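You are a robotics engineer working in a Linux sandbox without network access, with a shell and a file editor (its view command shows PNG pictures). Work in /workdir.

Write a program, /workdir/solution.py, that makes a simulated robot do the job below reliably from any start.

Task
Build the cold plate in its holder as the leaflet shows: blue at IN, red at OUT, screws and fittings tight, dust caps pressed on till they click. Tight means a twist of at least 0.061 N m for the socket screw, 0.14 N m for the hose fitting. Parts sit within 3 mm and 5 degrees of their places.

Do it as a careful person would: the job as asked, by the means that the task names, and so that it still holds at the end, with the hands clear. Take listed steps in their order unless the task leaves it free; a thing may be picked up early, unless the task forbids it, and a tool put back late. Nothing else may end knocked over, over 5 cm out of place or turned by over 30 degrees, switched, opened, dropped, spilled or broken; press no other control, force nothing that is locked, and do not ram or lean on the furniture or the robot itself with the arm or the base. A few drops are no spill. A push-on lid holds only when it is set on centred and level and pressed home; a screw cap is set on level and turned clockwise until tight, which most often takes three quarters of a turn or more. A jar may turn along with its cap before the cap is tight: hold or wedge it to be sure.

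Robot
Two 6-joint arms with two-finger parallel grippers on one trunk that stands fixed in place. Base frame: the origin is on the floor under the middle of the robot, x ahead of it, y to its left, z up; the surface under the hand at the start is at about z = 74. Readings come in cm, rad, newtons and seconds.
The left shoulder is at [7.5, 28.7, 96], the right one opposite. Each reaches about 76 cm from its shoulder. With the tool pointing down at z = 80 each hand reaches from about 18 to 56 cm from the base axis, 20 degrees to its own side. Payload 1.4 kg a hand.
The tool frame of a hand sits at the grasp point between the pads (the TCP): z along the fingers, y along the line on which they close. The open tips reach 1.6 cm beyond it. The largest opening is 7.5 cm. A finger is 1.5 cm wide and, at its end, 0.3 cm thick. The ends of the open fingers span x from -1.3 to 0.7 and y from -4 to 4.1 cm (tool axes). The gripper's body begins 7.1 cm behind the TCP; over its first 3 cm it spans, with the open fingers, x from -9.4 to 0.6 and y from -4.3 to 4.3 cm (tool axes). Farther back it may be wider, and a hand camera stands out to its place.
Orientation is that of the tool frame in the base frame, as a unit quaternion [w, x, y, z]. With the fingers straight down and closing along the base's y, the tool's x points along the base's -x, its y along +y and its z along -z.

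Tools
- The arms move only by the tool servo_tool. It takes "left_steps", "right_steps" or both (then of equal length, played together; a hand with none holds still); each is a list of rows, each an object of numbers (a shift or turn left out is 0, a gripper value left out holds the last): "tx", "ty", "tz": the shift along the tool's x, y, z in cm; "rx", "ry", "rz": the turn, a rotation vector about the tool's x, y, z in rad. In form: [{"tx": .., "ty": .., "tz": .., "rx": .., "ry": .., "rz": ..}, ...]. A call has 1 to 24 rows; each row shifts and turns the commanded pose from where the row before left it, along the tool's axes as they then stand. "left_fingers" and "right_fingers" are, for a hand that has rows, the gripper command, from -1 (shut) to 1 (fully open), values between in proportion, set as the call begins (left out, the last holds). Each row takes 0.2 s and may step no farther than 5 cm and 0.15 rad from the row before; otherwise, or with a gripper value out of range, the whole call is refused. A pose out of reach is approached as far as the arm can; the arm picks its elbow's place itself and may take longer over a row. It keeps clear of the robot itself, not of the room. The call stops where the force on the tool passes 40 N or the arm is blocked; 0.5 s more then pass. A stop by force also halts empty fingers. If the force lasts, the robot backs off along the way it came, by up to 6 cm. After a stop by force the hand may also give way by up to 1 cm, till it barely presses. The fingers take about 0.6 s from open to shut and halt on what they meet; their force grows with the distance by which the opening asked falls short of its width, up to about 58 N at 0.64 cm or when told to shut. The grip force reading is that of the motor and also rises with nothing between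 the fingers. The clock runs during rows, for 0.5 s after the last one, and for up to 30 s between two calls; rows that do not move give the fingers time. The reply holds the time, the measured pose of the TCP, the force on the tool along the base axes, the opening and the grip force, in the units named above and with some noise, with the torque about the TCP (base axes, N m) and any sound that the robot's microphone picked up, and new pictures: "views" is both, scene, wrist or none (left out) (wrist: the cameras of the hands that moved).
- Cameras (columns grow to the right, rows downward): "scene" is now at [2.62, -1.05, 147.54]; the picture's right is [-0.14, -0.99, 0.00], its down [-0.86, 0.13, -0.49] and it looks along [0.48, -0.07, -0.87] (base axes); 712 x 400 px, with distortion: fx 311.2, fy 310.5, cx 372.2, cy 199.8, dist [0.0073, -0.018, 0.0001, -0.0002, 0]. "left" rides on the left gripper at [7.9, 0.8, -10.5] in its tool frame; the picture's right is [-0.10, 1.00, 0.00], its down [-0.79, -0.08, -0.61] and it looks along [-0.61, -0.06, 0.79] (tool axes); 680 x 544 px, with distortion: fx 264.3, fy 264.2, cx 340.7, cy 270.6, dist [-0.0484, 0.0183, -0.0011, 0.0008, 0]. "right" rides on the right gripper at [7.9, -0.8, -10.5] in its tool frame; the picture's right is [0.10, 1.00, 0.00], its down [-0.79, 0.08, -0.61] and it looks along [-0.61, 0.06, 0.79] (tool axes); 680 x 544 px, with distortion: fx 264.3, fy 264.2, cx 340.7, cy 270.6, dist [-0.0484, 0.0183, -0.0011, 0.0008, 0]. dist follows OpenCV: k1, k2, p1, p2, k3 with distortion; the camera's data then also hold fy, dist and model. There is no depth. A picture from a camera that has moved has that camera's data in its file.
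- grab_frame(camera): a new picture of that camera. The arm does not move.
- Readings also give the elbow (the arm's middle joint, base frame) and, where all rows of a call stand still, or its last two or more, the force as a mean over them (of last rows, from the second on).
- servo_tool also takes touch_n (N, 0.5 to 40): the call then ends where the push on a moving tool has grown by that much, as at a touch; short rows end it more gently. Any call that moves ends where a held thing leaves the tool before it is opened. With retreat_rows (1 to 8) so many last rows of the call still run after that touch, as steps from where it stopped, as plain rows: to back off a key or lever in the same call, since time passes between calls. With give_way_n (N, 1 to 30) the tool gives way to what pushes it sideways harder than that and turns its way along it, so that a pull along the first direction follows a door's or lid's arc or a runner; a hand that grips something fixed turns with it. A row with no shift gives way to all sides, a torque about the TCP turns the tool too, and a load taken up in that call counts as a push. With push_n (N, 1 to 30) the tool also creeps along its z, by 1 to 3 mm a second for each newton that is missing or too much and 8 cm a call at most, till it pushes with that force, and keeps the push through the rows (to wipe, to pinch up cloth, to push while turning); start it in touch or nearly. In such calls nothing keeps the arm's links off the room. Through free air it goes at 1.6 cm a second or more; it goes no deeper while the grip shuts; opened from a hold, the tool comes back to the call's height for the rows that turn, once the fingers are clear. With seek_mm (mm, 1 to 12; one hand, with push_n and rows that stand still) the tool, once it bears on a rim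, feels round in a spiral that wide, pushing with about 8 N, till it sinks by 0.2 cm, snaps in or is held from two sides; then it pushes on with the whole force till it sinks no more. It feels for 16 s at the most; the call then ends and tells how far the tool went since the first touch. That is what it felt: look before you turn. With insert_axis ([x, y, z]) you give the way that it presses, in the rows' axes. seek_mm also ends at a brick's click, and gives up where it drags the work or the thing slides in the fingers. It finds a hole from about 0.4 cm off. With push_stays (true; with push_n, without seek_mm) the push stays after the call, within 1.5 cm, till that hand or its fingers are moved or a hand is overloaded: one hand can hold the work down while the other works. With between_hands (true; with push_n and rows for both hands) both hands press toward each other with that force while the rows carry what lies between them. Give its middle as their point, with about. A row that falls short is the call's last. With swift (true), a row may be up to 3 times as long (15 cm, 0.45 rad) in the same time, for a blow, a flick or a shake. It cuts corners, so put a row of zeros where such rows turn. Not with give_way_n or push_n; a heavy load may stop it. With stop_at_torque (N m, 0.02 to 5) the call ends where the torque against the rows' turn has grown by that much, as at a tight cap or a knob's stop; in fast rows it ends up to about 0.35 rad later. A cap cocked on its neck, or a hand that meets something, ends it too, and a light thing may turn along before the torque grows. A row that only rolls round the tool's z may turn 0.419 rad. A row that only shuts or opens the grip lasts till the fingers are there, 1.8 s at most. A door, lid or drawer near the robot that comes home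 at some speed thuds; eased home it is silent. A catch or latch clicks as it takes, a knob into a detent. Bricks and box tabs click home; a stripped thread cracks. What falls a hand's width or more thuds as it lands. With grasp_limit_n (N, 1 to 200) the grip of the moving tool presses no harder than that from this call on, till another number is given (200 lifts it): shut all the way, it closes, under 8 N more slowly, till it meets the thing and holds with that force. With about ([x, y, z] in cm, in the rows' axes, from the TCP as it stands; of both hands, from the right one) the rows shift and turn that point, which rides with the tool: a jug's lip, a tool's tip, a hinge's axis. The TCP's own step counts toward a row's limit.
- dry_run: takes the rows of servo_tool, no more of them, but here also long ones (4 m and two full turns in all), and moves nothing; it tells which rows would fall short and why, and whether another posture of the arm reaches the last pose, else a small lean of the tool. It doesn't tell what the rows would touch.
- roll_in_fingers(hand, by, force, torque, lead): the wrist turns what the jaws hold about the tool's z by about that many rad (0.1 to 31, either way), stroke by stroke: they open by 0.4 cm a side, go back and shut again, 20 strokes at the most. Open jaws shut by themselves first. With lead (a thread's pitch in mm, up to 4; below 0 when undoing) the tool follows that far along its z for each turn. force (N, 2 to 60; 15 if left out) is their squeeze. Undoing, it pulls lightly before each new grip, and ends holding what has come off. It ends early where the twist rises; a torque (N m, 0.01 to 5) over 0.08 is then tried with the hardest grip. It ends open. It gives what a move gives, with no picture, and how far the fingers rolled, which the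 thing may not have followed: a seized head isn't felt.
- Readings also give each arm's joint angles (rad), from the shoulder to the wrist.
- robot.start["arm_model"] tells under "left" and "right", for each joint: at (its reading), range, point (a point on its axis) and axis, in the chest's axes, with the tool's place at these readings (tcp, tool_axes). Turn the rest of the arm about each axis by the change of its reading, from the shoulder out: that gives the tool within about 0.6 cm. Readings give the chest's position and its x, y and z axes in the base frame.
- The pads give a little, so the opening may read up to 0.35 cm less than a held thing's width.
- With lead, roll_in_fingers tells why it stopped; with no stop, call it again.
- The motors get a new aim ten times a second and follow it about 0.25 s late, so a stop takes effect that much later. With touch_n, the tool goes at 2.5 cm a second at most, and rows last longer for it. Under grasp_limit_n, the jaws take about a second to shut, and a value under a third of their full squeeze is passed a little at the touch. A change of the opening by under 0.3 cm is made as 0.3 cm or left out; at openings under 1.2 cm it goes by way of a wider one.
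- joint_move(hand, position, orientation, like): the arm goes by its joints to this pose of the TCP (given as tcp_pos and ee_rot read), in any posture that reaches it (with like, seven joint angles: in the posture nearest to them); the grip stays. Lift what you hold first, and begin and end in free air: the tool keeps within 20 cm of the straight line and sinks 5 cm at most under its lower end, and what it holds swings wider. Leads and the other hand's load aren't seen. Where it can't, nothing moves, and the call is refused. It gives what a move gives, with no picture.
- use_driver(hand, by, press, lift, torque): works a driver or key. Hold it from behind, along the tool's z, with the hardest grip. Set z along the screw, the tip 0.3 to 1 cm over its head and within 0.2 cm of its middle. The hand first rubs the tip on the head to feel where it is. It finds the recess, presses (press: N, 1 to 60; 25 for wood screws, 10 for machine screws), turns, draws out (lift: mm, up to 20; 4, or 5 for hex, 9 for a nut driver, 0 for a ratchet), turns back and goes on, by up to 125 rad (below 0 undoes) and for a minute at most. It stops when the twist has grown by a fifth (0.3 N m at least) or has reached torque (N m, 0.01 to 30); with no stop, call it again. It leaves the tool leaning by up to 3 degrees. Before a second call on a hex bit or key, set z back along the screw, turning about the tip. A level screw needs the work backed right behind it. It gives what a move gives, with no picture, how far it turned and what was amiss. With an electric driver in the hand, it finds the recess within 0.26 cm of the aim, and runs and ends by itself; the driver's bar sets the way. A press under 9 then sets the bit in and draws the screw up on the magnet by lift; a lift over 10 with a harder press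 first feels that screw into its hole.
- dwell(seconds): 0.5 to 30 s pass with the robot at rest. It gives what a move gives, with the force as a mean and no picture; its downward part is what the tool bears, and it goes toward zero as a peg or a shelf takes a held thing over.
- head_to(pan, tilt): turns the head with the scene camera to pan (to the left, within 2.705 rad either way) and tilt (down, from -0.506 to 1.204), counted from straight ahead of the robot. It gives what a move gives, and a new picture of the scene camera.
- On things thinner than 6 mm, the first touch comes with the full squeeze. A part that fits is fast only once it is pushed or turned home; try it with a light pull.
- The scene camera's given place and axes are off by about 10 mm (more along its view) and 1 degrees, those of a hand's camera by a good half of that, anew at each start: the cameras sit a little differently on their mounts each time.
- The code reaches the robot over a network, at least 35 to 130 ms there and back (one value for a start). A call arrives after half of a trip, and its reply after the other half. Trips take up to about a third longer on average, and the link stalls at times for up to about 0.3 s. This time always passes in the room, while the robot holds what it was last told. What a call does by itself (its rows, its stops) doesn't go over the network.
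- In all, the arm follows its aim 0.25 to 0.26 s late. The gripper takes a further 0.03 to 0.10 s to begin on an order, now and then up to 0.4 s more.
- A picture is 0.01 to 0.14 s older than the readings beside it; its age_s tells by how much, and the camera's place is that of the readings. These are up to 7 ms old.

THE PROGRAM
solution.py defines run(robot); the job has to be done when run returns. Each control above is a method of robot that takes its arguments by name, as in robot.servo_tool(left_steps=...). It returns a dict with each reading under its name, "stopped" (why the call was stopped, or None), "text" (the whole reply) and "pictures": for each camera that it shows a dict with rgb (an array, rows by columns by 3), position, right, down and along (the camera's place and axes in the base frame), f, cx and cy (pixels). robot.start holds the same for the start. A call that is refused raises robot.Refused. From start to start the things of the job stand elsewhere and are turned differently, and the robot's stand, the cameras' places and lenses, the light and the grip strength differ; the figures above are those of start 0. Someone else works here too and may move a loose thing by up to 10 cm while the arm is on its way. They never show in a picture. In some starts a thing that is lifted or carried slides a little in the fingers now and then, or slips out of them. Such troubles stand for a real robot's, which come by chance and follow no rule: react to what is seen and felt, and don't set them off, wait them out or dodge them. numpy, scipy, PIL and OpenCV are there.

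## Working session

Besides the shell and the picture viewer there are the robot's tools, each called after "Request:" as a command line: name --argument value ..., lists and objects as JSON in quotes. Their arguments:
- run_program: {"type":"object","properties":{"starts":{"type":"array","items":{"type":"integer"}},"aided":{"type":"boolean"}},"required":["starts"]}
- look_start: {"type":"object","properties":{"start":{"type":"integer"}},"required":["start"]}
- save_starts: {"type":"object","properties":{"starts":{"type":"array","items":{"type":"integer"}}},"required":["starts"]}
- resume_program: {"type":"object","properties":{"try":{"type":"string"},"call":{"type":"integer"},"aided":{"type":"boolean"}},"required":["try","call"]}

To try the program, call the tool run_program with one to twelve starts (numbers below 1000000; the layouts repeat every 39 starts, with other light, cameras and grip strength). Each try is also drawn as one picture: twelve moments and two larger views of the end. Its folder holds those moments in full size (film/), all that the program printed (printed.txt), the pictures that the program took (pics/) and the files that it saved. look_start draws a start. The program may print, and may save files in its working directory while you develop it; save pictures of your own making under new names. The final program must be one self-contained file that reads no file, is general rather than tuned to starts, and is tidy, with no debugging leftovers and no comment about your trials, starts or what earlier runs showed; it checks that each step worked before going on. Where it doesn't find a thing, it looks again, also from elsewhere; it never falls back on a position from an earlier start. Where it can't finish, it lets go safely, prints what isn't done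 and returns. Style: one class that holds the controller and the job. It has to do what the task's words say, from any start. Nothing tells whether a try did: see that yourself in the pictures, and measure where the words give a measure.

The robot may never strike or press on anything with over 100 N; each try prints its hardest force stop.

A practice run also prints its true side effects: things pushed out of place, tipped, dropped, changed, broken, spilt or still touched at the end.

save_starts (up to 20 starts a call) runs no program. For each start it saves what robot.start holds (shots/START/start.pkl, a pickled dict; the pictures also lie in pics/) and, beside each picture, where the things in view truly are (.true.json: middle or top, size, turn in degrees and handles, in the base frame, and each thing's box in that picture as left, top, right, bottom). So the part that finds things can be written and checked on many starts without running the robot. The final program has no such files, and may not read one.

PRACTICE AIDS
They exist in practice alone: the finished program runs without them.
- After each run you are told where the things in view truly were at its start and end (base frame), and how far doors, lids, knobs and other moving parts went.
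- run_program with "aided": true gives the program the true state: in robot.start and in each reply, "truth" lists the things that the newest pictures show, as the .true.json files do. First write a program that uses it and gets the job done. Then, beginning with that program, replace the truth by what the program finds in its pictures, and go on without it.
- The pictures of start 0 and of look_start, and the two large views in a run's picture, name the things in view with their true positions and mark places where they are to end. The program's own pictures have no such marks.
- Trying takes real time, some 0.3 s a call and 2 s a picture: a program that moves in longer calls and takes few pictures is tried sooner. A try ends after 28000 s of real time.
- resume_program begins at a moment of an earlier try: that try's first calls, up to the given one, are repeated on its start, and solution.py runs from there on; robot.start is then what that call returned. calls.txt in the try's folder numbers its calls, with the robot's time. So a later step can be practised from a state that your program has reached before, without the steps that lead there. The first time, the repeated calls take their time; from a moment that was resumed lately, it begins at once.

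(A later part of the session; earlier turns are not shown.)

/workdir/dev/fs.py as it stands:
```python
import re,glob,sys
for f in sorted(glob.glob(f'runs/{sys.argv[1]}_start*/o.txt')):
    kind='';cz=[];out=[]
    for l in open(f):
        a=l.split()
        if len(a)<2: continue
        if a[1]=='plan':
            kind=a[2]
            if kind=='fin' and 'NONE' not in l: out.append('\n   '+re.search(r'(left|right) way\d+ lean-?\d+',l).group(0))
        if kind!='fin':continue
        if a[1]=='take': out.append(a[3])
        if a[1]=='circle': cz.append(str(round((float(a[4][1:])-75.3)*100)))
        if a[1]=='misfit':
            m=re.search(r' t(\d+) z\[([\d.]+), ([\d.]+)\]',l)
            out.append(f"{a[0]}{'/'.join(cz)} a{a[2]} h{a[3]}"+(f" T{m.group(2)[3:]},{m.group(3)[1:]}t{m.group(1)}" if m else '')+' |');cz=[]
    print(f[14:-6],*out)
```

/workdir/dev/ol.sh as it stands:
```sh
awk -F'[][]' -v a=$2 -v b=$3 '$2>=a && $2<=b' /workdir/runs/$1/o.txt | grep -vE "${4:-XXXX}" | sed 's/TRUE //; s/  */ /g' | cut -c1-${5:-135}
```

Request:
run_program --starts '[78,80,81,86,88,89,103,106,107]' --aided true

```text
start 78: the program ran to its end; ended at 1471 s after 801 calls; force stops 0; side effects: none; picture: runs/044_start78/film.png
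truly, at the start (base frame, cm): copper base plate middle [48.0, 16.8, 74.9], turned 105.0 degrees; skived fin insert middle [33.9, 3.3, 74.6], turned -160.0 degrees; skived fin insert middle [57.3, 15.0, 74.6], turned 40.0 degrees; fibre gasket middle [36.5, 16.0, 75.8], turned -90.0 degrees; manifold block middle [50.6, 31.5, 74.8], turned -135.0 degrees; socket screw middle [32.5, -18.7, 74.3], turned 124.0 degrees; socket screw middle [30.7, -13.2, 74.3], turned -146.0 degrees; socket screw middle [31.4, -35.5, 74.3], turned -134.0 degrees; socket screw middle [34.0, -32.0, 74.3], turned -61.0 degrees; hose fitting middle [31.4, -7.5, 75.1], turned -97.0 degrees; dust cap middle [57.3, -12.4, 74.7], turned 34.0 degrees; hose fitting middle [52.5, -28.1, 75.1], turned -105.0 degrees; dust cap middle [48.1, -25.6, 74.7], turned 72.0 degrees; hex driver middle [45.1, -34.1, 80.9], turned -90.0 degrees; cold plate leaflet middle [73.4, 22.7, 87.3], turned -95.0 degrees
truly, at the end (base frame, cm): copper base plate middle [48.5, -2.0, 75.7], turned 90.0 degrees; fibre gasket middle [48.5, -2.0, 75.7], turned -90.0 degrees; manifold block middle [48.5, -2.0, 76.6], turned -90.0 degrees; socket screw middle [50.5, 2.8, 76.9], turned -52.0 degrees; socket screw middle [46.5, -6.8, 76.9], turned -97.0 degrees; socket screw middle [50.5, -6.8, 76.9], turned -122.0 degrees; socket screw middle [46.5, 2.8, 76.9], turned 135.0 degrees; hose fitting middle [48.5, 0.4, 78.9], turned -90.0 degrees; dust cap middle [38.8, 1.8, 74.7], turned 62.0 degrees; hose fitting middle [48.5, -4.4, 78.9], turned -150.0 degrees; dust cap middle [48.1, -25.6, 74.7], turned 72.0 degrees; hex driver middle [45.1, -34.1, 80.9], turned -90.0 degrees; cold plate leaflet middle [73.4, 22.7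, 87.3], turned -95.0 degrees; fansink leaflet middle [70.6, -25.0, 87.3], turned 90.0 degrees

start 80: the program ran to its end; ended at 1514 s after 975 calls; force stops 0; side effects: cp base is still touched; cp fins1 is still touched; picture: runs/044_start80/film.png
truly, at the start (base frame, cm): copper base plate middle [42.0, 26.3, 74.9], turned 132.0 degrees; skived fin insert middle [31.1, 7.6, 74.6], turned 50.0 degrees; skived fin insert middle [45.7, -19.4, 74.6], turned -176.0 degrees; fibre gasket middle [31.5, 26.0, 75.8], turned -90.0 degrees; manifold block middle [31.0, 42.3, 74.8], turned 34.0 degrees; socket screw middle [34.1, 0.0, 74.3], turned 169.0 degrees; socket screw middle [25.6, 9.3, 74.3], turned 48.0 degrees; socket screw middle [27.5, 1.8, 74.3], turned -169.0 degrees; socket screw middle [41.4, -17.5, 74.3], turned -174.0 degrees; hose fitting middle [38.5, -7.6, 76.3], turned -90.0 degrees; dust cap middle [61.4, 10.2, 74.7], turned 97.0 degrees; hose fitting middle [42.3, -9.4, 75.1], turned 132.0 degrees; dust cap middle [50.2, -9.7, 74.7], turned -48.0 degrees; hex driver middle [40.1, -24.1, 80.9], turned -90.0 degrees; cold plate leaflet middle [64.3, 35.9, 87.3], turned -84.0 degrees
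truly, at the end (base frame, cm): copper base plate middle [43.5, 8.0, 75.7], turned 90.0 degrees; skived fin insert middle [43.5, 5.9, 75.9], turned 90.0 degrees; skived fin insert middle [43.6, 9.7, 76.2], turned -89.0 degrees; fibre gasket middle [31.5, 26.0, 75.8], turned -90.0 degrees; socket screw middle [34.1, 0.0, 74.3], turned 169.0 degrees; socket screw middle [25.6, 9.3, 74.3], turned 48.0 degrees; socket screw middle [27.5, 1.8, 74.3], turned -169.0 degrees; socket screw middle [41.4, -17.5, 74.3], turned -174.0 degrees; hose fitting middle [38.5, -7.6, 76.3], turned -90.0 degrees; dust cap middle [61.4, 10.2, 74.7], turned 97.0 degrees; hose fitting middle [42.3, -9.4, 75.1], turned 132.0 degrees; dust cap middle [50.2, -9.7, 74.7], turned -48.0 degrees; fansink leaflet middle [65.6, -15.0, 87.3], turned 90.0 degrees; hex driver middle [39.8, -24.1, 80.9], turned -98.0 degrees; cold plate leaflet middle [64.3, 35.9, 87.3], turned -84.0 degrees; server heat sink middle [89.0, 10.0, 77.8], turned 90.0 degrees

start 81: the program ran to its end; ended at 1654 s after 829 calls; force stops 1, the hardest at 40 N; side effects: none; picture: runs/044_start81/film.png
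truly, at the start (base frame, cm): copper base plate middle [38.7, 14.1, 74.9], turned -55.0 degrees; skived fin insert middle [28.0, 6.3, 74.6], turned 164.0 degrees; skived fin insert middle [42.4, -15.9, 74.6], turned 111.0 degrees; fibre gasket middle [26.5, 16.0, 75.8], turned -90.0 degrees; manifold block middle [29.0, 31.5, 74.8], turned 53.0 degrees; socket screw middle [21.3, -4.8, 74.3], turned -173.0 degrees; socket screw middle [29.7, -28.6, 74.3], turned 148.0 degrees; socket screw middle [28.3, -21.7, 74.3], turned -95.0 degrees; socket screw middle [26.1, -27.1, 74.6], turned -75.0 degrees; hose fitting middle [26.5, -2.7, 75.1], turned 154.0 degrees; dust cap middle [49.5, 3.8, 74.7], turned 71.0 degrees; hose fitting middle [45.7, -23.9, 75.1], turned -72.0 degrees; dust cap middle [38.3, -25.7, 75.0], turned -106.0 degrees; hex driver middle [35.1, -34.1, 80.9], turned -90.0 degrees; cold plate leaflet middle [58.6, 28.9, 87.3], turned -98.0 degrees; fansink leaflet middle [60.6, -25.0, 87.3], turned 90.0 degrees
truly, at the end (base frame, cm): copper base plate middle [38.5, -2.0, 75.7], turned -90.0 degrees; skived fin insert middle [38.4, -4.1, 75.9], turned -90.0 degrees; skived fin insert middle [38.5, 0.1, 75.9], turned 90.0 degrees; fibre gasket middle [38.5, -2.0, 75.7], turned -90.0 degrees; manifold block middle [38.4, -2.0, 76.6], turned -90.0 degrees; socket screw middle [40.5, -6.8, 76.9], turned -31.0 degrees; socket screw middle [29.7, -28.6, 74.3], turned 148.0 degrees; socket screw middle [36.5, 2.8, 76.9], turned -131.0 degrees; socket screw middle [36.5, -6.8, 76.9], turned 156.0 degrees; hose fitting middle [26.5, -2.7, 75.1], turned 154.0 degrees; dust cap middle [49.5, 3.8, 74.7], turned 71.0 degrees; hose fitting middle [45.7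, -23.9, 75.1], turned -72.0 degrees; dust cap middle [38.3, -25.7, 75.0], turned -106.0 degrees; hex driver middle [35.1, -34.1, 80.9], turned -90.0 degrees; fansink leaflet middle [60.6, -25.0, 87.3], turned 90.0 degrees; cold plate leaflet middle [58.6, 28.9, 87.3], turned -98.0 degrees

start 86: the program ran to its end; ended at 1701 s after 1061 calls; force stops 0; side effects: none; picture: runs/044_start86/film.png
truly, at the start (base frame, cm): copper base plate middle [50.7, 30.4, 74.9], turned -98.0 degrees; skived fin insert middle [40.9, 43.5, 74.6], turned -27.0 degrees; skived fin insert middle [47.0, 16.9, 74.6], turned 69.0 degrees; fibre gasket middle [41.5, 26.0, 75.8], turned -90.0 degrees; manifold block middle [52.4, 47.2, 74.8], turned -88.0 degrees; socket screw middle [48.3, -8.0, 75.7], turned 18.0 degrees; socket screw middle [40.3, 12.6, 74.3], turned -170.0 degrees; socket screw middle [40.5, -11.5, 75.7], turned -90.0 degrees; socket screw middle [45.2, -22.8, 74.3], turned -157.0 degrees; hose fitting middle [41.4, 5.9, 75.1], turned -20.0 degrees; dust cap middle [61.5, 4.9, 74.7], turned -122.0 degrees; hose fitting middle [55.7, -13.1, 75.1], turned 156.0 degrees; dust cap middle [54.0, -7.3, 74.7], turned 116.0 degrees; hex driver middle [50.1, -24.1, 80.9], turned -90.0 degrees; cold plate leaflet middle [72.3, 30.8, 87.3], turned -86.0 degrees
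truly, at the end (base frame, cm): copper base plate middle [53.5, 8.0, 75.7], turned 90.0 degrees; fibre gasket middle [53.5, 8.1, 75.7], turned -90.0 degrees; manifold block middle [53.4, 8.1, 76.6], turned -90.0 degrees; socket screw middle [48.3, -8.0, 75.7], turned 18.0 degrees; socket screw middle [40.3, 12.6, 74.3], turned -170.0 degrees; socket screw middle [36.4, 9.1, 74.3], turned -63.0 degrees; hose fitting middle [41.4, 5.9, 75.1], turned -20.0 degrees; dust cap middle [61.5, 4.9, 74.7], turned -122.0 degrees; hose fitting middle [55.7, -13.1, 75.1], turned 156.0 degrees; dust cap middle [54.0, -7.3, 74.7], turned 116.0 degrees; hex driver middle [50.1, -24.1, 80.9], turned -90.0 degrees; cold plate leaflet middle [72.3, 30.8, 87.3], turned -86.0 degrees

start 88: the program ran to its end; ended at 1582 s after 1098 calls; force stops 1, the hardest at 40 N; side effects: cp fins1 is still touched; picture: runs/044_start88/film.png
truly, at the start (base frame, cm): copper base plate middle [51.3, 24.8, 74.9], turned -86.0 degrees; skived fin insert middle [35.7, 21.1, 74.6], turned -29.0 degrees; skived fin insert middle [63.4, 10.3, 74.6], turned -150.0 degrees; fibre gasket middle [41.5, 21.0, 75.8], turned -90.0 degrees; manifold block middle [60.2, 25.9, 74.8], turned 88.0 degrees; socket screw middle [38.1, 2.0, 74.3], turned -111.0 degrees; socket screw middle [44.6, 1.9, 74.3], turned 40.0 degrees; socket screw middle [43.1, -16.2, 74.3], turned -124.0 degrees; socket screw middle [44.2, -6.1, 74.3], turned -140.0 degrees; hose fitting middle [54.5, 4.6, 75.9], turned -65.0 degrees; dust cap middle [59.8, -14.0, 74.7], turned -9.0 degrees; hose fitting middle [56.4, -24.5, 75.1], turned -122.0 degrees; dust cap middle [52.8, -13.5, 74.7], turned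 -69.0 degrees; hex driver middle [50.1, -29.1, 80.9], turned -90.0 degrees
truly, at the end (base frame, cm): copper base plate middle [53.5, 3.0, 75.7], turned -90.0 degrees; skived fin insert middle [53.5, 0.9, 75.9], turned -91.0 degrees; skived fin insert middle [53.8, 5.0, 76.7], turned 89.0 degrees; fibre gasket middle [41.8, 38.9, 74.1], turned -75.0 degrees; manifold block middle [60.2, 25.9, 74.8], turned 88.0 degrees; socket screw middle [38.1, 2.0, 74.3], turned -111.0 degrees; socket screw middle [44.0, 3.2, 74.3], turned -76.0 degrees; socket screw middle [43.1, -16.2, 74.3], turned -124.0 degrees; socket screw middle [44.2, -6.1, 74.3], turned -140.0 degrees; hose fitting middle [43.1, 0.2, 75.1], turned 21.0 degrees; dust cap middle [59.8, -14.0, 74.7], turned -9.0 degrees; hose fitting middle [56.4, -24.5, 75.1], turned -122.0 degrees; dust cap middle [52.8, -13.5, 74.7], turned -69.0 degrees; hex driver middle [50.1, -29.1, 80.9], turned -90.0 degrees; fansink leaflet middle [75.6, -20.0, 87.3], turned 90.0 degrees; cold plate leaflet middle [79.8, 28.5, 87.3], turned -85.0 degrees

start 89: the program ran to its end; ended at 1406 s after 857 calls; force stops 0; side effects: cp screw1 is still touched; picture: runs/044_start89/film.png
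truly, at the start (base frame, cm): copper base plate middle [51.7, 22.0, 74.9], turned 115.0 degrees; skived fin insert middle [65.4, 11.9, 74.6], turned 26.0 degrees; skived fin insert middle [42.8, 3.8, 74.6], turned 76.0 degrees; fibre gasket middle [41.5, 21.0, 75.8], turned -90.0 degrees; manifold block middle [48.9, 40.8, 74.8], turned 30.0 degrees; socket screw middle [37.5, -3.7, 74.3], turned -147.0 degrees; socket screw middle [37.8, 2.5, 74.3], turned -91.0 degrees; socket screw middle [35.2, -8.9, 74.3], turned -116.0 degrees; socket screw middle [35.9, -12.3, 74.3], turned -110.0 degrees; hose fitting middle [53.6, -3.8, 75.9], turned -14.0 degrees; dust cap middle [60.5, -9.2, 74.7], turned 117.0 degrees; hose fitting middle [48.5, -17.4, 76.3], turned -90.0 degrees; dust cap middle [54.2, -17.8, 74.7], turned -156.0 degrees; hex driver middle [50.1, -29.1, 80.9], turned -90.0 degrees
truly, at the end (base frame, cm): copper base plate middle [53.5, 3.0, 75.7], turned 90.0 degrees; fibre gasket middle [53.5, 3.0, 75.7], turned -90.0 degrees; manifold block middle [53.5, 3.0, 76.6], turned -90.0 degrees; socket screw middle [55.5, -1.8, 76.9], turned 120.0 degrees; socket screw middle [55.5, -1.8, 79.3], turned 152.0 degrees; socket screw middle [35.2, -8.9, 74.3], turned -116.0 degrees; socket screw middle [35.9, -12.3, 74.3], turned -110.0 degrees; hose fitting middle [43.8, -2.8, 75.1], turned -136.0 degrees; dust cap middle [60.5, -9.2, 74.7], turned 117.0 degrees; hose fitting middle [48.5, -17.4, 76.3], turned -90.0 degrees; dust cap middle [54.2, -17.8, 74.7], turned -156.0 degrees; fansink leaflet middle [75.6, -20.0, 87.3], turned 90.0 degrees; hex driver middle [50.1, -29.1, 80.9], turned -90.0 degrees; cold plate leaflet middle [80.3, 26.8, 87.3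], turned -94.0 degrees; server heat sink middle [99.0, 5.0, 77.8], turned 90.0 degrees

start 103: the program ran to its end; ended at 1516 s after 940 calls; force stops 0; side effects: cp red cap is still touched; picture: runs/044_start103/film.png
truly, at the start (base frame, cm): copper base plate middle [57.7, 15.3, 74.9], turned -137.0 degrees; skived fin insert middle [44.5, 31.1, 74.6], turned 90.0 degrees; skived fin insert middle [39.3, 2.2, 74.6], turned 87.0 degrees; fibre gasket middle [41.5, 16.0, 75.8], turned -90.0 degrees; manifold block middle [59.3, 29.1, 74.8], turned -96.0 degrees; socket screw middle [35.1, -23.0, 74.3], turned -123.0 degrees; socket screw middle [45.6, -11.6, 74.3], turned 143.0 degrees; socket screw middle [38.6, -31.2, 74.3], turned 54.0 degrees; socket screw middle [46.9, -34.0, 74.3], turned 117.0 degrees; hose fitting middle [51.9, -17.6, 75.1], turned 62.0 degrees; dust cap middle [62.0, -18.5, 74.7], turned -58.0 degrees; hose fitting middle [56.0, -29.7, 75.1], turned 43.0 degrees; dust cap middle [60.7, -12.9, 75.0], turned -103.0 degrees; hex driver middle [50.1, -34.1, 80.9], turned -90.0 degrees
truly, at the end (base frame, cm): copper base plate middle [53.5, -2.0, 75.7], turned 90.0 degrees; fibre gasket middle [53.5, -2.0, 75.7], turned -90.0 degrees; manifold block middle [53.5, -2.0, 76.6], turned -90.0 degrees; socket screw middle [51.5, 2.8, 76.9], turned 120.0 degrees; socket screw middle [51.5, -6.8, 76.9], turned -58.0 degrees; socket screw middle [55.5, -6.8, 76.9], turned -169.0 degrees; socket screw middle [55.5, 2.8, 76.9], turned 59.0 degrees; hose fitting middle [53.5, 0.4, 78.9], turned -152.0 degrees; dust cap middle [53.5, 0.4, 79.9], turned -153.0 degrees; hose fitting middle [53.5, -4.4, 78.9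], turned 179.0 degrees; dust cap middle [53.5, -4.4, 80.3], turned -89.0 degrees; hex driver middle [50.1, -34.1, 80.9], turned -90.0 degrees; fansink leaflet middle [75.6, -25.0, 87.3], turned 90.0 degrees; cold plate leaflet middle [82.0, 21.9, 87.3], turned -93.0 degrees

start 106: the program ran to its end; ended at 1530 s after 944 calls; force stops 0; side effects: cp red cap is still touched; picture: runs/044_start106/film.png
truly, at the start (base frame, cm): copper base plate middle [52.7, 25.5, 74.9], turned -89.0 degrees; skived fin insert middle [46.3, 31.9, 74.6], turned -102.0 degrees; skived fin insert middle [41.9, 5.2, 74.6], turned -114.0 degrees; fibre gasket middle [41.5, 21.0, 75.8], turned -90.0 degrees; manifold block middle [62.6, 25.7, 74.8], turned -77.0 degrees; socket screw middle [36.0, -4.2, 74.3], turned -105.0 degrees; socket screw middle [43.2, -11.3, 74.3], turned 55.0 degrees; socket screw middle [43.1, -13.9, 74.3], turned -146.0 degrees; socket screw middle [35.7, -20.7, 74.3], turned -159.0 degrees; hose fitting middle [52.3, -12.2, 75.1], turned 32.0 degrees; dust cap middle [61.6, -11.1, 74.7], turned -145.0 degrees; hose fitting middle [55.9, -18.0, 75.1], turned 38.0 degrees; dust cap middle [44.2, -27.8, 74.7], turned -87.0 degrees; hex driver middle [50.1, -29.1, 80.9], turned -90.0 degrees
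truly, at the end (base frame, cm): copper base plate middle [53.5, 3.0, 75.7], turned -90.0 degrees; fibre gasket middle [53.5, 3.0, 75.7], turned -90.0 degrees; manifold block middle [53.5, 3.0, 76.6], turned -90.0 degrees; socket screw middle [55.5, -1.8, 76.9], turned 110.0 degrees; socket screw middle [55.5, 7.8, 76.9], turned 172.0 degrees; socket screw middle [51.5, 7.8, 76.9], turned -133.0 degrees; socket screw middle [51.5, -1.8, 76.9], turned 165.0 degrees; hose fitting middle [53.5, 5.4, 78.9], turned -179.0 degrees; dust cap middle [53.5, 5.4, 79.9], turned -180.0 degrees; hose fitting middle [53.5, 0.6, 78.9], turned 172.0 degrees; dust cap middle [49.4, -10.2, 93.5], turned -141.0 degrees; hex driver middle [50.1, -29.1, 80.9], turned -90.0 degrees; fansink leaflet middle [75.6, -20.0, 87.3], turned 90.0 degrees

start 107: the program ran to its end; ended at 1602 s after 860 calls; force stops 0; side effects: cp red cap is still touched; picture: runs/044_start107/film.png
truly, at the start (base frame, cm): copper base plate middle [40.3, 16.2, 74.9], turned 87.0 degrees; skived fin insert middle [49.6, 16.9, 74.6], turned -6.0 degrees; skived fin insert middle [31.0, 3.9, 74.6], turned 131.0 degrees; fibre gasket middle [31.5, 16.0, 75.8], turned -90.0 degrees; manifold block middle [43.9, 30.4, 74.8], turned -122.0 degrees; socket screw middle [29.7, -2.5, 74.3], turned 66.0 degrees; socket screw middle [29.1, -12.8, 74.6], turned 133.0 degrees; socket screw middle [30.5, -21.5, 75.7], turned -90.0 degrees; socket screw middle [44.8, -31.0, 74.3], turned -135.0 degrees; hose fitting middle [44.8, -7.9, 75.9], turned -48.0 degrees; dust cap middle [47.6, -24.2, 74.7], turned 47.0 degrees; hose fitting middle [48.8, -12.4, 75.1], turned -176.0 degrees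; dust cap middle [45.2, -18.0, 74.7], turned -82.0 degrees; hex driver middle [40.1, -34.1, 80.9], turned -90.0 degrees; cold plate leaflet middle [68.7, 24.4, 87.3], turned -97.0 degrees; fansink leaflet middle [65.6, -25.0, 87.3], turned 90.0 degrees
truly, at the end (base frame, cm): copper base plate middle [43.5, -2.0, 75.7], turned 90.0 degrees; fibre gasket middle [43.5, -2.0, 75.7], turned -90.0 degrees; manifold block middle [43.5, -1.9, 76.6], turned -90.0 degrees; socket screw middle [41.5, 2.8, 76.9], turned -150.0 degrees; socket screw middle [45.5, 2.8, 76.9], turned 133.0 degrees; socket screw middle [41.5, -6.8, 76.9], turned -134.0 degrees; socket screw middle [45.5, -6.8, 76.9], turned 180.0 degrees; hose fitting middle [43.5, 0.5, 78.9], turned -150.0 degrees; dust cap middle [43.5, 0.5, 79.9], turned 88.0 degrees; hose fitting middle [43.5, -4.3, 78.9], turned -76.0 degrees; dust cap middle [43.5, -4.3, 80.3], turned -179.0 degrees; fansink leaflet middle [65.6, -25.0, 87.3], turned 90.0 degrees; hex driver middle [40.1, -34.1, 80.9], turned -90.0 degrees; cold plate leaflet middle [68.7, 24.4, 87.3], turned -97.0 degrees; server heat sink middle [89.0, 0.0, 77.8], turned 90.0 degrees
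```

```bash
cd /workdir && python dev/sm.py 044 500; python dev/fs.py 044
```

```text
78/0 801c 2300s:? sv114 B f f G M> M S S S S> S-s531? sv543 S F F>-t626 F> F C [793 blue cap does not go into its seat] CRASH801 TimeoutError
80/2 975c 2301s:? sv122 B f f [289 fin does not go into its seat] f [386 fin does not go into its seat] f [519 fin does not line up with its seat] f [619 fin does not go into its seat] f [720 fin does not go into its seat] f [817 fin does not go into its seat] f [927 fin does not line up with its seat] f CRASH975 TimeoutError
81/3 829c 2303s:? sv120 B f f [289 fin does not go into its seat] f [384 fin does not go into its seat] f [472 fin does not go into its seat] f G M S>-t623 S S> S S> STOP738 S S [792 right arm has no free way to [ 28.8 -30.1 ] S [798 right arm has no free way to [ 28.8 -30.1 ] S [804 right arm has no free way to [ 28.8 -30.1 ] S [810 right arm has no free way to [ 28.9 -30.1 ] S [816 right arm has no free way to [ 28.9 -30.1 ] S [822 right arm has no free way to [ 28.9 -30.1 ] S [828 right arm has no free way t
86/8 1061c 2304s:????? sv137['fin'] B f sv264 f [347 fin does not go into its seat] f [451 fin does not go into its seat] f [553 fin does not go into its seat] f [652 fin does not line up with its seat] f [756 fin does not line up with its seat] f [860 fin does not line up with its seat] f X885 [885 fin has slipped out of fingers] f G M S> S CRASH1061 TimeoutError
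88/10 1098c 2300s:?? sv113['blue fitting'] B [154 base does not line up with its seat] B [213 base does not line up with its seat] BNONE G> B [276 fingers do not get round base] B> [307 fingers do not get round base] B> B [394 base does not line up with its seat] STOP398 [398 left arm has no free way to [54.5 41. 78. ] B f [531 fin does not go into its seat] f f [681 fin does not go into its seat] f [772 fin does not go into its seat] f [867 fin does not go into its seat] f [962 fin does not go into its seat] f [
89/11 857c 2302s:?? sv119 F> B X180 [180 base has slipped out of fingers] B f f-t276 f [354 fin does not go into its seat] f [443 fin does not go into its seat] f G [585 gasket does not go into its seat] G M S-s728???? sv745['screw'] S [812 screw does not line up with its seat] S CRASH857 TimeoutError
103/25 940c 2302s: sv110 B f [214 fin does not go into its seat] f [307 fin does not go into its seat] f f G M> M S>-t552? sv564 S S S S F> F F> F>-t812 F-t822 F C snap C CRASH940 TimeoutError
106/28 944c 2308s: sv109 B f [239 fin does not go into its seat] f f X327 [327 fin has slipped out of fingers] f G M S> S S S>-t580 S> S S> S F> F F> F C> C snap C CRASH944 TimeoutError
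107/29 860c 2301s: sv111 F> B f [262 fin does not go into its seat] f f G M> M S S> S S S>-t613 S> S F F C> C snap C CRASH860 TimeoutError
103 
   right way0 lean42 w2.58 [171]25/25/6 a0.51 h0.30 T6,6.9t1 | [185]9/14/-1 a0.30 h0.28 T6,6.9t1 | [199]15/15/3 a0.29 h0.29 T6,7.0t1 | [213]24/22/7 a0.12 h0.34 T6,7.0t1 | 
   right way15 lean28 w3.19 [257]4/8/-10 a0.26 h0.26 T5,6.9t2 | [276]6/9/-2 a0.28 h0.30 T5,6.9t2 | [291]4/6/-3 a0.29 h0.29 T5,6.9t1 | [306]22/21/8 a0.08 h0.28 T6,6.9t0 | 
   left way15 lean42 w3.16 [349]-8/-6/-26 a0.06 h0.05 T3,6.7t1 | [370] a0.02 h-0.01 T3,6.6t0 | 
   left way15 lean33 w3.16 [404]0/-4/-20 a0.07 h0.07 T3,6.7t0 | [428] a0.04 h0.00 T3,6.6t0 |
106 
   left way15 lean30 w3.17 [184]-5/5/-15 a0.21 h0.25 T5,6.9t2 | [206]-10/0/-18 a0.03 h0.22 T4,6.8t2 | [224]-8/4/-12 a0.25 h0.30 T5,6.9t2 | [238]-6/10/-10 a0.28 h0.32 T6,6.9t1 | 
   left way0 lean42 w2.56 [280]10/8/-17 a0.09 h0.25 T5,6.9t3 | [294]12/-7/-33 a0.04 h0.01 T3,6.6t0 | [315] a0.03 h0.01 T3,6.6t0 | 
   left way5 lean42 
   left way15 lean25 w3.14 [361]4/-11/-32 a0.05 h-0.00 T3,6.6t0 | [382] a0.04 h-0.01 T3,6.6t0 |
107 
   left way0 lean19 w2.57 [209]10/13/-4 a0.04 h0.23 T5,6.8t0 | [223]15/13/6 a0.09 h0.25 T5,6.8t0 | [244]17/15/3 a0.11 h0.26 T5,6.8t0 | [261]20/19/8 a0.09 h0.24 T5,6.8t1 | 
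   left way0 lean42 w2.52 [303]-12/-6/-19 a0.07 h-0.01 T3,6.6t0 | [327] a0.05 h-0.01 T3,6.6t0 | 
   left way5 lean10 w2.55 [355]6/5/-9 a0.05 h0.15 T3,6.7t1 | [377] a0.03 h0.00 T3,6.6t0 |
78 
   left way0 lean39 w2.55 [180]14/-2/-22 a0.01 h-0.00 T3,6.6t0 | [202] a0.05 h0.01 T3,6.6t0 | 
   right way0 lean28 w2.53 [230]3/-8/-34 a0.02 h0.01 T3,6.6t0 | [252] a0.02 h-0.01 T3,6.6t0 |
80 
   left way5 lean5 w2.58 [190]-2/0/-4 a0.08 h0.08 T4,6.7t1 | [211] a0.04 h-0.01 T3,6.6t0 | 
   left way15 lean50 w3.16 [243]-13/-4/-13 a0.36 h0.25 T4,6.9t3 | [260]-16/1/-6 a0.35 h0.36 T6,7.0t2 | [274]-15/10/4 a0.49 h0.34 T6,7.0t1 | [288]-5/17/11 a0.50 h0.34 T6,7.0t2 | 
   left way15 lean50 w3.16 [338]-24/-17/-19 a0.33 h0.31 T5,6.9t3 | [354]-6/18/12 a0.49 h0.33 T6,6.9t0 | [367]-1/19/11 a0.53 h0.36 T6,7.0t1 | [385]28/25/19 a0.60 h0.34 T6,7.0t1 | 
   right way10 lean36 w3.19 [447]1/21/6 a0.36 h0.24 T5,6.9t1 | [460]-11/3/-5 a0.40 h0.24 T6,6.9t1 | [504]1/15/6 a0.40 h0.99 T6,7.0t1 | 
   left way15 lean48 w3.19 [568]-9/16/11 a0.61 h0.34 T5,7.0t3 | [584]-2/23/21 a0.58 h0.40 T6,7.0t2 | [599]1/25/22 a0.66 h0.38 T6,7.0t1 | [618]4/33/25 a0.51 h0.41 T6,7.0t1 | 
   left way15 lean45 w3.19 [677]-10/8/3 a0.39 h0.30 T5,6.9t2 | [690]-3/23/17 a0.35 h0.33 T5,7.0t2 | [705]-4/19/10 a0.38 h0.33 T6,6.9t2 | [719]-1/22/16 a0.37 h0.33 T6,6.9t1 | 
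   right way10 lean36 w3.19 [761]18/24/11 a0.12 h0.26 T6,6.9t0 | [776]17/23/12 a0.38 h0.27 T6,6.9t0 | [802]1/18/4 a0.42 h0.29 T5,6.9t2 | [816]26/33/17 a0.21 h0.38 T6,6.9t1 | 
   right way10 lean19 w3.16 [861]21/17/11 a0.09 h0.30 T6,6.9t1 | [880]20/22/14 a0.06 h0.35 T6,6.9t1 | [915]7/16/9 a0.26 h0.35 T6,6.9t1 | 
   left way15 lean50 w3.19
81 
   left way10 lean5 w3.16 [187]-1/-6/-18 a0.02 h-0.01 T3,6.6t0 | [209] a0.03 h-0.00 T3,6.6t0 | 
   right way0 lean5 w2.56 [243]11/10/3 a0.06 h0.82 T4,6.8t1 | [269]40/47/35/10/9/3 a0.06 h0.24 T4,6.8t1 | [288]16/15/10 a0.03 h0.27 T5,6.8t1 | 
   right way5 lean7 w2.56 [333]13/19/11 a0.05 h0.25 T5,6.8t0 | [348]16/24/17 a0.11 h0.55 T5,6.8t1 | [369]18/28/14 a0.18 h0.41 T5,6.9t2 | [383]10/24/12 a0.31 h0.33 T5,6.9t3 | 
   left way5 lean36 w2.56 [427]18/18/5 a0.06 h0.26 T6,6.9t1 | [440]21/19/10 a0.16 h0.30 T6,6.9t0 | [454]27/21/12 a0.17 h0.30 T6,6.9t1 | [471]19/15/7 a0.13 h0.29 T6,6.9t1 | 
   right way15 lean10 w3.16 [515]6/-2/-19 a0.09 h0.11 T3,6.6t0 | [537] a0.05 h-0.00 T3,6.6t0 |
86 
   left way15 lean25 w3.18 [221]4/-2/-16 a0.07 h0.13 T3,6.7t1 | [242] a0.01 h-0.01 T3,6.6t0 | 
   left way5 lean28 w2.58 [293]19/18/3 a0.07 h0.23 T5,6.9t1 | [309]13/15/2 a0.26 h0.27 T6,6.9t1 | [326]16/12/6 a0.27 h0.29 T6,6.9t1 | [346]11/10/1 a0.27 h0.29 T6,6.9t1 | 
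   left way15 lean19 w3.18 [387]23/16/-2 a0.08 h0.24 T5,6.9t1 | [405]13/9/-9 a0.28 h0.29 T4,6.9t3 | [426]12/10/10 a0.28 h0.36 T5,7.0t3 | [450]32/20/21 a0.15 h0.37 T6,7.0t2 | 
   left way5 lean50 w2.58 [505]19/31/9 a0.48 h0.25 T6,6.9t0 | [519]7/21/3 a0.29 h0.26 T5,6.9t2 | [538]9/23/8 a0.28 h0.24 T5,6.9t2 | [552]11/31/13 a0.27 h0.56 T5,7.0t2 | 
   left way15 lean42 w3.15 
   left way5 lean16 w2.58 
   left way15 lean13 w3.18 
   left way15 lean22 
   left way15 lean36 w3.12 [921]2/-9/-31 a0.06 h0.06 T3,6.6t0 | [943] a0.05 h0.02 T3,6.6t0 |
88 
   right way15 lean36 w3.18 [480]10/12/-2 a0.33 h0.32 T6,6.9t1 | [495]8/12/1 a0.29 h0.32 T6,6.9t1 | [513]27/20/9 a0.06 h0.31 T6,6.9t0 | [530]8/13/3 a0.28 h0.33 T6,6.9t1 | 
   left way15 lean36 w3.16 [574]4/7/-7 a0.06 h0.16 T4,6.7t1 | [596] a0.01 h-0.02 T3,6.6t0 | 
   left way15 lean42 w3.14 [631]-4/2/-11 a0.33 h0.26 T5,6.9t2 | [645]1/14/4 a0.34 h0.33 T6,6.9t1 | [659]0/16/6 a0.40 h0.34 T6,6.9t0 | [680]1/13/6 a0.41 h0.33 T6,6.9t1 | 
   left way0 lean45 w2.56 [723]25/28/12 a0.10 h0.22 T6,6.9t0 | [741]18/28/13 a0.09 h0.27 T6,6.9t0 | [757]10/23/5 a0.30 h0.30 T6,6.9t1 | [771]7/18/7 a0.31 h0.29 T6,6.9t1 | 
   left way15 lean42 w3.18 [818]6/14/4 a0.24 h0.31 T5,6.9t1 | [835]-9/6/-2 a0.41 h0.32 T5,6.9t2 | [852]-1/13/3 a0.41 h0.32 T6,6.9t1 | [866]10/18/10 a0.27 h0.32 T6,6.9t0 | 
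   left way0 lean45 w2.58 [913]30/36/23 a0.21 h0.32 T6,6.9t0 | [928]25/31/13 a0.09 h0.32 T6,6.9t0 | [945]22/31/11 a0.10 h0.31 T6,6.9t1 | [961]29/27/15 a0.23 h0.34 T6,6.9t0 | 
   left way15 lean39 w3.16 [1003]-10/3/-11 a0.32 h0.26 T4,6.9t3 | [1025]-7/9/-3 a0.38 h0.29 T5,6.9t1 | [1038]-4/10/2 a0.33 h0.30 T5,6.9t1 | [1057]6/18/10 a0.12 h0.31 T6,6.9t0 | 
   left way0 lean42 w2.56
89 
   right way15 lean36 w3.16 [252]-2/-10/-31 a0.03 h0.04 T3,6.6t1 | [274] a0.02 h-0.02 T3,6.6t0 | 
   left way0 lean45 w4.2 
   left way15 lean50 w3.18 [308]15/22/12 a0.15 h0.27 T5,6.9t1 | [325]-9/10/1 a0.35 h0.28 T5,6.9t2 | [339]-18/3/-1 a0.39 h0.35 T5,6.9t1 | [353]-1/18/10 a0.44 h0.36 T6,7.0t1 | 
   left way15 lean50 w3.18 [395]-12/-3/-9 a0.32 h0.25 T5,6.9t3 | [410]-18/9/-1 a0.38 h0.35 T5,7.0t1 | [426]-7/18/10 a0.52 h0.35 T5,7.0t2 | [442]-5/14/12 a0.53 h0.36 T6,7.0t2 | 
   left way0 lean45 w2.57 [487]4/11/3 a0.01 h0.18 T5,6.8t0 | [509] a0.02 h-0.00 T3,6.6t0 |
```

```bash
cd /workdir; bash dev/ol.sh 044_start80 225 289 "find|settle|take" 140;  bash dev/ol.sh 044_start107 197 223 "find|settle|take" 140
```

```text
[229] witness True (45.76,-1.43,85.91|y-130.0 t139.8@50)
[231] grasp 0.8 2 -0.2 0.0 0.6 0.1 0.0 0.2 (40.31,10.89,77.33|y91.1 t4.9@43) d[ 0.49 -0.52 0.52] y-90.0 t5 z[77.1, 78.8]
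[236] grasp 0.75 2 0.1 0.0 -0.1 -0.0 0.1 -0.0 (40.46,10.93,76.05|y91.3 t5.0@47) d[0.05 0.05 0.24] y-90.0 t5 z[75.9, 77.5]
[238] lower 0.04 2 calls
[239] circle 0 3 z75.17 [-2.98 1.62] [-5.8, -0.7, 6.3]
[240] circle 0 4 z75.26 [-2.28 2.59] [-3.9, 2.0, 5.6]
[241] circle 0 9 z75.17 [-2.88 1.65] [-4.9, 2.7, 8.6]
[243] grasp 0.79 2 0.6 -0.1 -2.0 0.5 6.2 -0.2 (40.70,10.83,75.37|y90.7 t5.7@20) d[0.42 0.27 2.05] y-90.0 t3 z[75.4, 76.9]
[243] misfit 0.36 0.25 0.5 -3.4 0.7 -1.9 5.3 -0.5 d[0.42 0.27 2.05] y-90.0 t3 z[75.4, 76.9]
[246] grasp 0.8 2 -0.0 -0.1 0.1 0.7 -0.4 -0.3 (40.51,10.95,76.79|y90.7 t4.8@52) d[-0.38 -0.17 1.88] y-89.0 t5 z[76.8, 78.4]
[252] grasp 0.76 2 0.2 -0.1 -0.4 0.5 0.1 -0.2 (40.44,10.95,76.08|y91.3 t5.2@49) d[-0.81 -0.21 1.99] y-89.0 t4 z[76.1, 77.7]
[255] lower -0.01 3 calls
[256] circle 0 3 z75.14 [-1.46 1.98] [-8.4, -0.5, 9.3]
[257] circle 0 4 z75.31 [-1.69 5.09] [-1.5, 2.3, 4.2]
[258] circle 0 9 z75.24 [-1.89 3.09] [0.4, 2.2, 6.7]
[260] grasp 0.89 2 -1.2 0.1 -2.1 -0.3 -0.6 0.2 (40.92,10.95,75.58|y91.3 t2.2@139) d[0.99 0.12 1. ] y-89.0 t2 z[75.6, 77.0]
[260] misfit 0.35 0.36 2.7 -2.1 2.8 -1.5 -1.7 0.1 d[0.99 0.12 1. ] y-89.0 t2 z[75.6, 77.0]
[263] grasp 0.83 2 -0.2 0.0 0.2 -0.2 -0.2 0.1 (40.43,11.03,76.80|y91.0 t4.2@45) d[0.41 0.12 0.74] y-89.0 t4 z[76.7, 78.3]
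[266] grasp 0.81 2 0.3 0.0 -0.4 0.1 -0.0 -0.0 (40.44,10.90,76.16|y91.1 t4.7@47) d[ 0.26 -0.67 0.2 ] y-89.0 t5 z[76.0, 77.6]
[269] lower 0.05 3 calls
[270] circle 0 3 z75.15 [-3.65 1.6 ] [-11.0, 2.1, 10.1]
[271] circle 0 4 z75.40 [-2.93 2.96] [-4.2, 1.7, 5.1]
[272] circle 0 9 z75.34 [-4.14 2.44] [-2.3, 2.7, 8.7]
[274] grasp 0.88 2 -0.1 0.0 -1.2 -0.2 -0.2 0.2 (40.86,10.74,75.57|y90.9 t1.9@130) d[0.6 0.27 1.01] y-89.0 t1 z[75.6, 77.0]
[274] misfit 0.49 0.34 2.1 -4.3 2.7 -1.5 -1.2 -0.3 d[0.6 0.27 1.01] y-89.0 t1 z[75.6, 77.0]
[277] grasp 0.85 2 -0.2 0.0 0.4 -0.3 -0.2 0.2 (40.41,10.98,76.79|y91.1 t4.3@46) d[ 0.59 -0.45 0.83] y-89.0 t5 z[76.6, 78.3]
[280] grasp 0.8 2 -0.1 0.0 0.1 -0.0 0.0 -0.0 (40.51,10.86,76.15|y91.4 t5.2@46) d[-0.47 -0.24 0.27] y-89.0 t6 z[76.0, 77.7]
[283] lower 0.06 3 calls
[284] circle 0 3 z75.25 [-4.01 2.08] [-8.0, 0.8, 8.9]
[285] circle 0 4 z75.47 [-3.01 3.37] [-1.5, 1.1, 5.0]
[286] circle 0 9 z75.41 [-3.8 2.33] [-4.2, 2.6, 8.9]
[288] grasp 0.75 2 0.8 0.0 -1.7 -0.2 -0.1 0.2 (40.83,10.72,75.57|y90.6 t1.8@129) d[ 0.87 -0.51 1.04] y-89.0 t2 z[75.6, 77.0]
[288] misfit 0.50 0.34 1.8 -4.5 2.7 -1.4 -1.2 -0.5 d[ 0.87 -0.51 1.04] y-89.0 t2 z[75.6, 77.0]
[289] PRINT Mishap: the fin does not go into its seat
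[198] grasp 0.84 2 1.1 0.0 -1.3 -0.1 1.7 0.1 (44.97,-4.01,77.33|y-89.9 t4.0@156) d[-0.01 -0.05 -0.52] y-90.0 t4 z[77.1, 78.7]
[202] grasp 0.81 2 -0.1 0.0 0.1 -0.0 -0.1 0.0 (44.95,-4.37,75.99|y-90.1 t4.9@135) d[ 0.14 -0.57 -0.15] y-90.0 t5 z[75.8, 77.5]
[204] lower 0.13 2 calls
[205] circle 0 3 z75.40 [-0.89 0.07] [3.2, -2.8, 1.5]
[206] circle 0 4 z75.43 [0.02 1. ] [-2.3, 1.9, 2.6]
[207] circle 0 9 z75.26 [0.64 1.19] [-7.3, 4.8, 9.8]
[209] grasp 0.82 2 -0.2 0.1 -0.6 0.2 0.0 0.0 (44.76,-4.05,75.52|y-90.2 t0.4@-8) d[-0.37 -0.41 -0.45] y-90.0 t0 z[75.5, 76.8]
[209] misfit 0.04 0.23 -0.0 0.3 2.2 0.0 0.4 -0.4 d[-0.37 -0.41 -0.45] y-90.0 t0 z[75.5, 76.8]
[212] grasp 0.75 2 0.7 -0.0 -0.1 -0.1 1.2 0.0 (44.74,-3.97,76.12|y-89.8 t3.5@149) d[ 0.19 -0.44 -0.48] y-90.0 t4 z[75.9, 77.5]
[216] grasp 0.81 2 -0.1 -0.0 0.2 -0.1 0.8 -0.0 (44.97,-4.33,75.94|y-89.8 t4.1@143) d[-0.07 -0.94 0.35] y-90.0 t5 z[75.7, 77.4]
[218] lower 0.17 2 calls
[219] circle 0 3 z75.45 [1. 0.6] [2.8, -3.0, 0.0]
[220] circle 0 4 z75.43 [1.16 1.08] [-5.3, 4.4, 3.1]
[221] circle 0 9 z75.36 [1.08 1.16] [0.1, 1.1, 8.4]
[223] grasp 0.75 2 0.1 0.1 -0.2 0.1 1.0 0.1 (44.77,-4.00,75.51|y-89.7 t1.2@-67) d[-0.46 -0.83 -0.34] y-90.0 t0 z[75.5, 76.8]
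[223] misfit 0.09 0.25 0.0 0.9 2.1 1.1 0.5 0.1 d[-0.46 -0.83 -0.34] y-90.0 t0 z[75.5, 76.8]
```

```bash
cd /workdir && python dev/fs.py 040 | cut -c1-230 | head -60
```

```text
103
106 
   left way15 lean28 w3.17 [166]13/16/4/-16 a0.06 h0.04 T4,6.7t1 | [186] a0.03 h-0.01 T3,6.6t0 | 
   left way15 lean22 w3.14 [234]37/41/39/19 a0.15 h0.33 T5,6.9t2 | [252] a0.07 h0.10 T3,6.9t8 |
107
115 
   left way0 lean5 w2.58 
   left way0 lean48 w2.58 [239]-3/0/-2/-21 a0.16 h-0.13 T3,6.9t6 | [255] a0.08 h0.10 T3,6.9t6 | 
   left way10 lean28 w3.18 [280]18/21/15/-11 a0.04 h0.06 T3,6.7t3 | [299] a0.04 h0.04 T3,6.6t0 |
78 
   left way15 lean33 w3.16 [179]18/19/9/-9 a0.03 h0.04 T3,6.7t1 | [199] a0.03 h-0.02 T3,6.6t0 | 
   left way15 lean25 w3.13 [234]21/19/12/-7 a0.02 h0.00 T3,6.6t0 | [255] a0.03 h-0.06 T3,6.6t0 |
80 
   left way0 lean5 w2.58 [167]30/10/6/-4 a1.27 h0.96 T3,6.6t0 | 
   left way0 lean5 w2.58 [215]19/20/18/9 a0.43 h0.98 T3,6.7t0 | 
   left way0 lean5 w2.58 
   left way0 lean5 w2.58 [323]50/53/46/33/26/22/19/4 a0.51 h0.90 T3,6.6t0 | 
   left way0 lean5 w2.58 [387]20/18/12/-2 a0.72 h0.88 T3,6.6t0 | 
   left way0 lean5 w2.58 [425]16/11/6/-4 a1.34 h0.94 T3,6.6t0 | 
   left way0 lean5 w2.58 [471]29/26/15/4 a0.34 h1.04 T3,6.6t0 | 
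   left way0 lean5 w2.58 [513]22/18/16/9 a0.52 h0.89 T4,6.7t0 | 
   left way0 lean5 w2.58 
   left way0 lean5 w2.58 [608]35/31/27/9 a0.19 h0.34 T3,6.9t6 | [627] a0.05 h0.25 T3,6.9t6 | 
   left way0 lean7 w2.58 [658]17/17/14/6 a0.06 h0.08 T4,6.7t1 | [677] a0.01 h-0.04 T3,6.6t0 | 
   left way10 lean50 w3.16 [710]5/4/0/-12 a0.15 h0.00 T3,6.7t1 | [729] a0.03 h-0.03 T3,6.6t0 |
81 
   right way0 lean5 w2.56 [188]20/20/19/8 a0.03 h0.18 T4,6.7t0 | [206] a0.02 h0.20 T3,6.6t0 | 
   right way0 lean5 w2.56 [300]64/67/67/50/53/52/51/38/63/63/60/42/59/63/60/46 a0.04 h0.61 T7,7.2t3 | 
   right way0 lean5 w2.56 [376]67/66/68/52/60/60/59/49/59/58/57/50/56/58/57/46 a0.22 h0.41 T6,7.4t8 | 
   right way0 lean5 w2.64 [501]61/61/61/51/58/60/60/48/64/67/64/56 a0.04 h-0.02 T9,7.4t3 | 
   left way10 lean5 w3.16 [531]34/37/35/22 a0.13 h0.34 T7,7.0t0 | [549] a0.13 h0.39 T5,7.0t4 | 
   left way0 lean5 w2.56 [584]44/46/43/21 a0.02 h0.47 T6,7.0t3 | [640]52/52/50/39/55/57/52/42/52/51/48/40 a0.19 h0.58 T7,7.1t3 | 
   left way0 lean5 w2.56 [690]25/29/29/6 a0.10 h0.21 T5,7.0t3 | [708] a0.24 h0.31 T5,7.0t4 | 
   left way0 lean5 w2.56 [740]42/42/42/26 a0.02 h0.35 T6,7.0t1 | [784]36/39/40/30/40/42/40/29/28/31/27/18 a0.08 h0.35 T7,7.0t1 | [802] a0.08 h0.26 T5,7.0t4 | 
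   left way0 lean5 w2.56 [831]36/37/35/25 a0.07 h0.32 T6,7.0t2 | [849] a0.13 h0.36 T5,7.0t4 | 
   left way0 lean5 w2.56 [891]38/37/35/22 a0.08 h0.43 T6,7.0t1 | [960]47/48/49/40/52/51/47/37/49/50/49/37 a0.12 h0.32 T5,7.0t4 | 
   left way5 lean5 w2.56 [989]45/42/38/28 a0.05 h0.33 T6,7.0t1 | [1006] a0.12 h0.44 T7,7.1t3 | 
   left way5 lean5 w2.56 [1059]44/41/39/30/42/44/41/28 a0.07 h0.36 T7,7.0t1 | [1079]42/42/41/28 a0.07 h0.37 T7,7.0t1 | [1093]43/43/41/26 a0.06 h0.35 T7,7.0t1 | [1111] a0.13 h0.34 T5,7.0t4 | 
   left way5 lean5 w2.56 [1150]39/44/41/26 a0.19 h0.44 T6,7.0t1 | [1214]41/43/44/37/49/50/48/36/49/51/47/41 a0.05 h0.32 T5,7.0t3 | 
   left way5 lean5 w2.56 [1246]39/41/39/24 a0.14 h0.38 T6,7.0t2 | [1262]35/36/33/23 a0.15 h0.34 T6,7.0t1 | [1280] a0.19 h0.34 T5,7.0t4 | 
   left way5 lean5 w2.56
86 
   left way15 lean25 w3.18 [195]10/12/2/-22 a0.08 h0.03 T3,6.7t1 | [215] a0.02 h0.03 T3,6.6t0 | 
   left way15 lean19 w3.17 [244]40/28/25/-7 a0.08 h0.06 T3,6.6t0 | [263] a0.02 h-0.00 T3,6.6t0 |
88 
   left way15 lean42 w3.16 [194]17/11/7/-12 a0.10 h-0.00 T3,6.6t0 | [213] a0.05 h0.02 T3,6.6t1 | 
   left way15 lean30 w3.18 [254]42/45/42/26 a0.20 h0.41 T3,7.0t10 | [275]40/43/42/27 a0.18 h0.40 T3,7.0t10 | [296]39/42/37/25 a0.12 h0.39 T3,7.0t9 | [311]43/44/39/28 a0.20 h0.39 T3,7.0t10 | 
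   left way15 lean30 w3.16 [364]42/40/38/26 a0.40 h0.37 T6,6.9t0 | [379]39/43/40/26 a0.30 h0.38 T6,6.9t1 | [400]44/44/42/27 a0.25 h0.38 T6,6.9t1 | 
   left way5 lean30 w2.56 [488]42/48/43/32/28/26/18/-1 a0.07 h0.08 T3,6.6t0 | [507] a0.03 h0.02 T3,6.6t0 |
89 
   left way0 lean45 w4.18 
   left way0 lean45 w2.58 [218]10/4/-1/-31 a0.07 h0.06 T3,6.9t6 | [237] a0.07 h0.20 T3,6.9t6 | 
   right way10 lean33 w4.76 [260] a0.13 h0.59 T3,7.0t8 | 
   right way15 lean33 w4.78 [283] a0.04 h0.13 T3,7.0t8 | 
   left way15 lean30 w3.18 [311]19/18/16/8 a0.16 h1.17 T5,6.8t1 | 
   left way15 lean30 w3.16 [408]66/68/66/55/61/62/58/47/63/59/62/51/52/50/48/8 a0.27 h0.48 T3,7.0t9 | 
   left way15 lean33 w3.15 [490]51/50/49/36/51/47/48/35/50/49/46/35/53/54/49/21 a0.09 h0.64 T3,7.0t9 | 
   left way15 lean30 w3.15 [615]47/41/39/29/36/41/39/23 a0.20 h0.32 T5,6.9t2 | [634] a0.04 h0.27 T3,6.9t8 | 
   left way15 lean30 w2.99 
   left way15 lean36 w3.18 [682]45/44/43/23 a0.39 h0.39 T5,6.9t3 | [705]35/42/40/22 a0.30 h0.31 T4,6.9t4 | [723] a0.10 h0.14 T3,6.9t8 |
```

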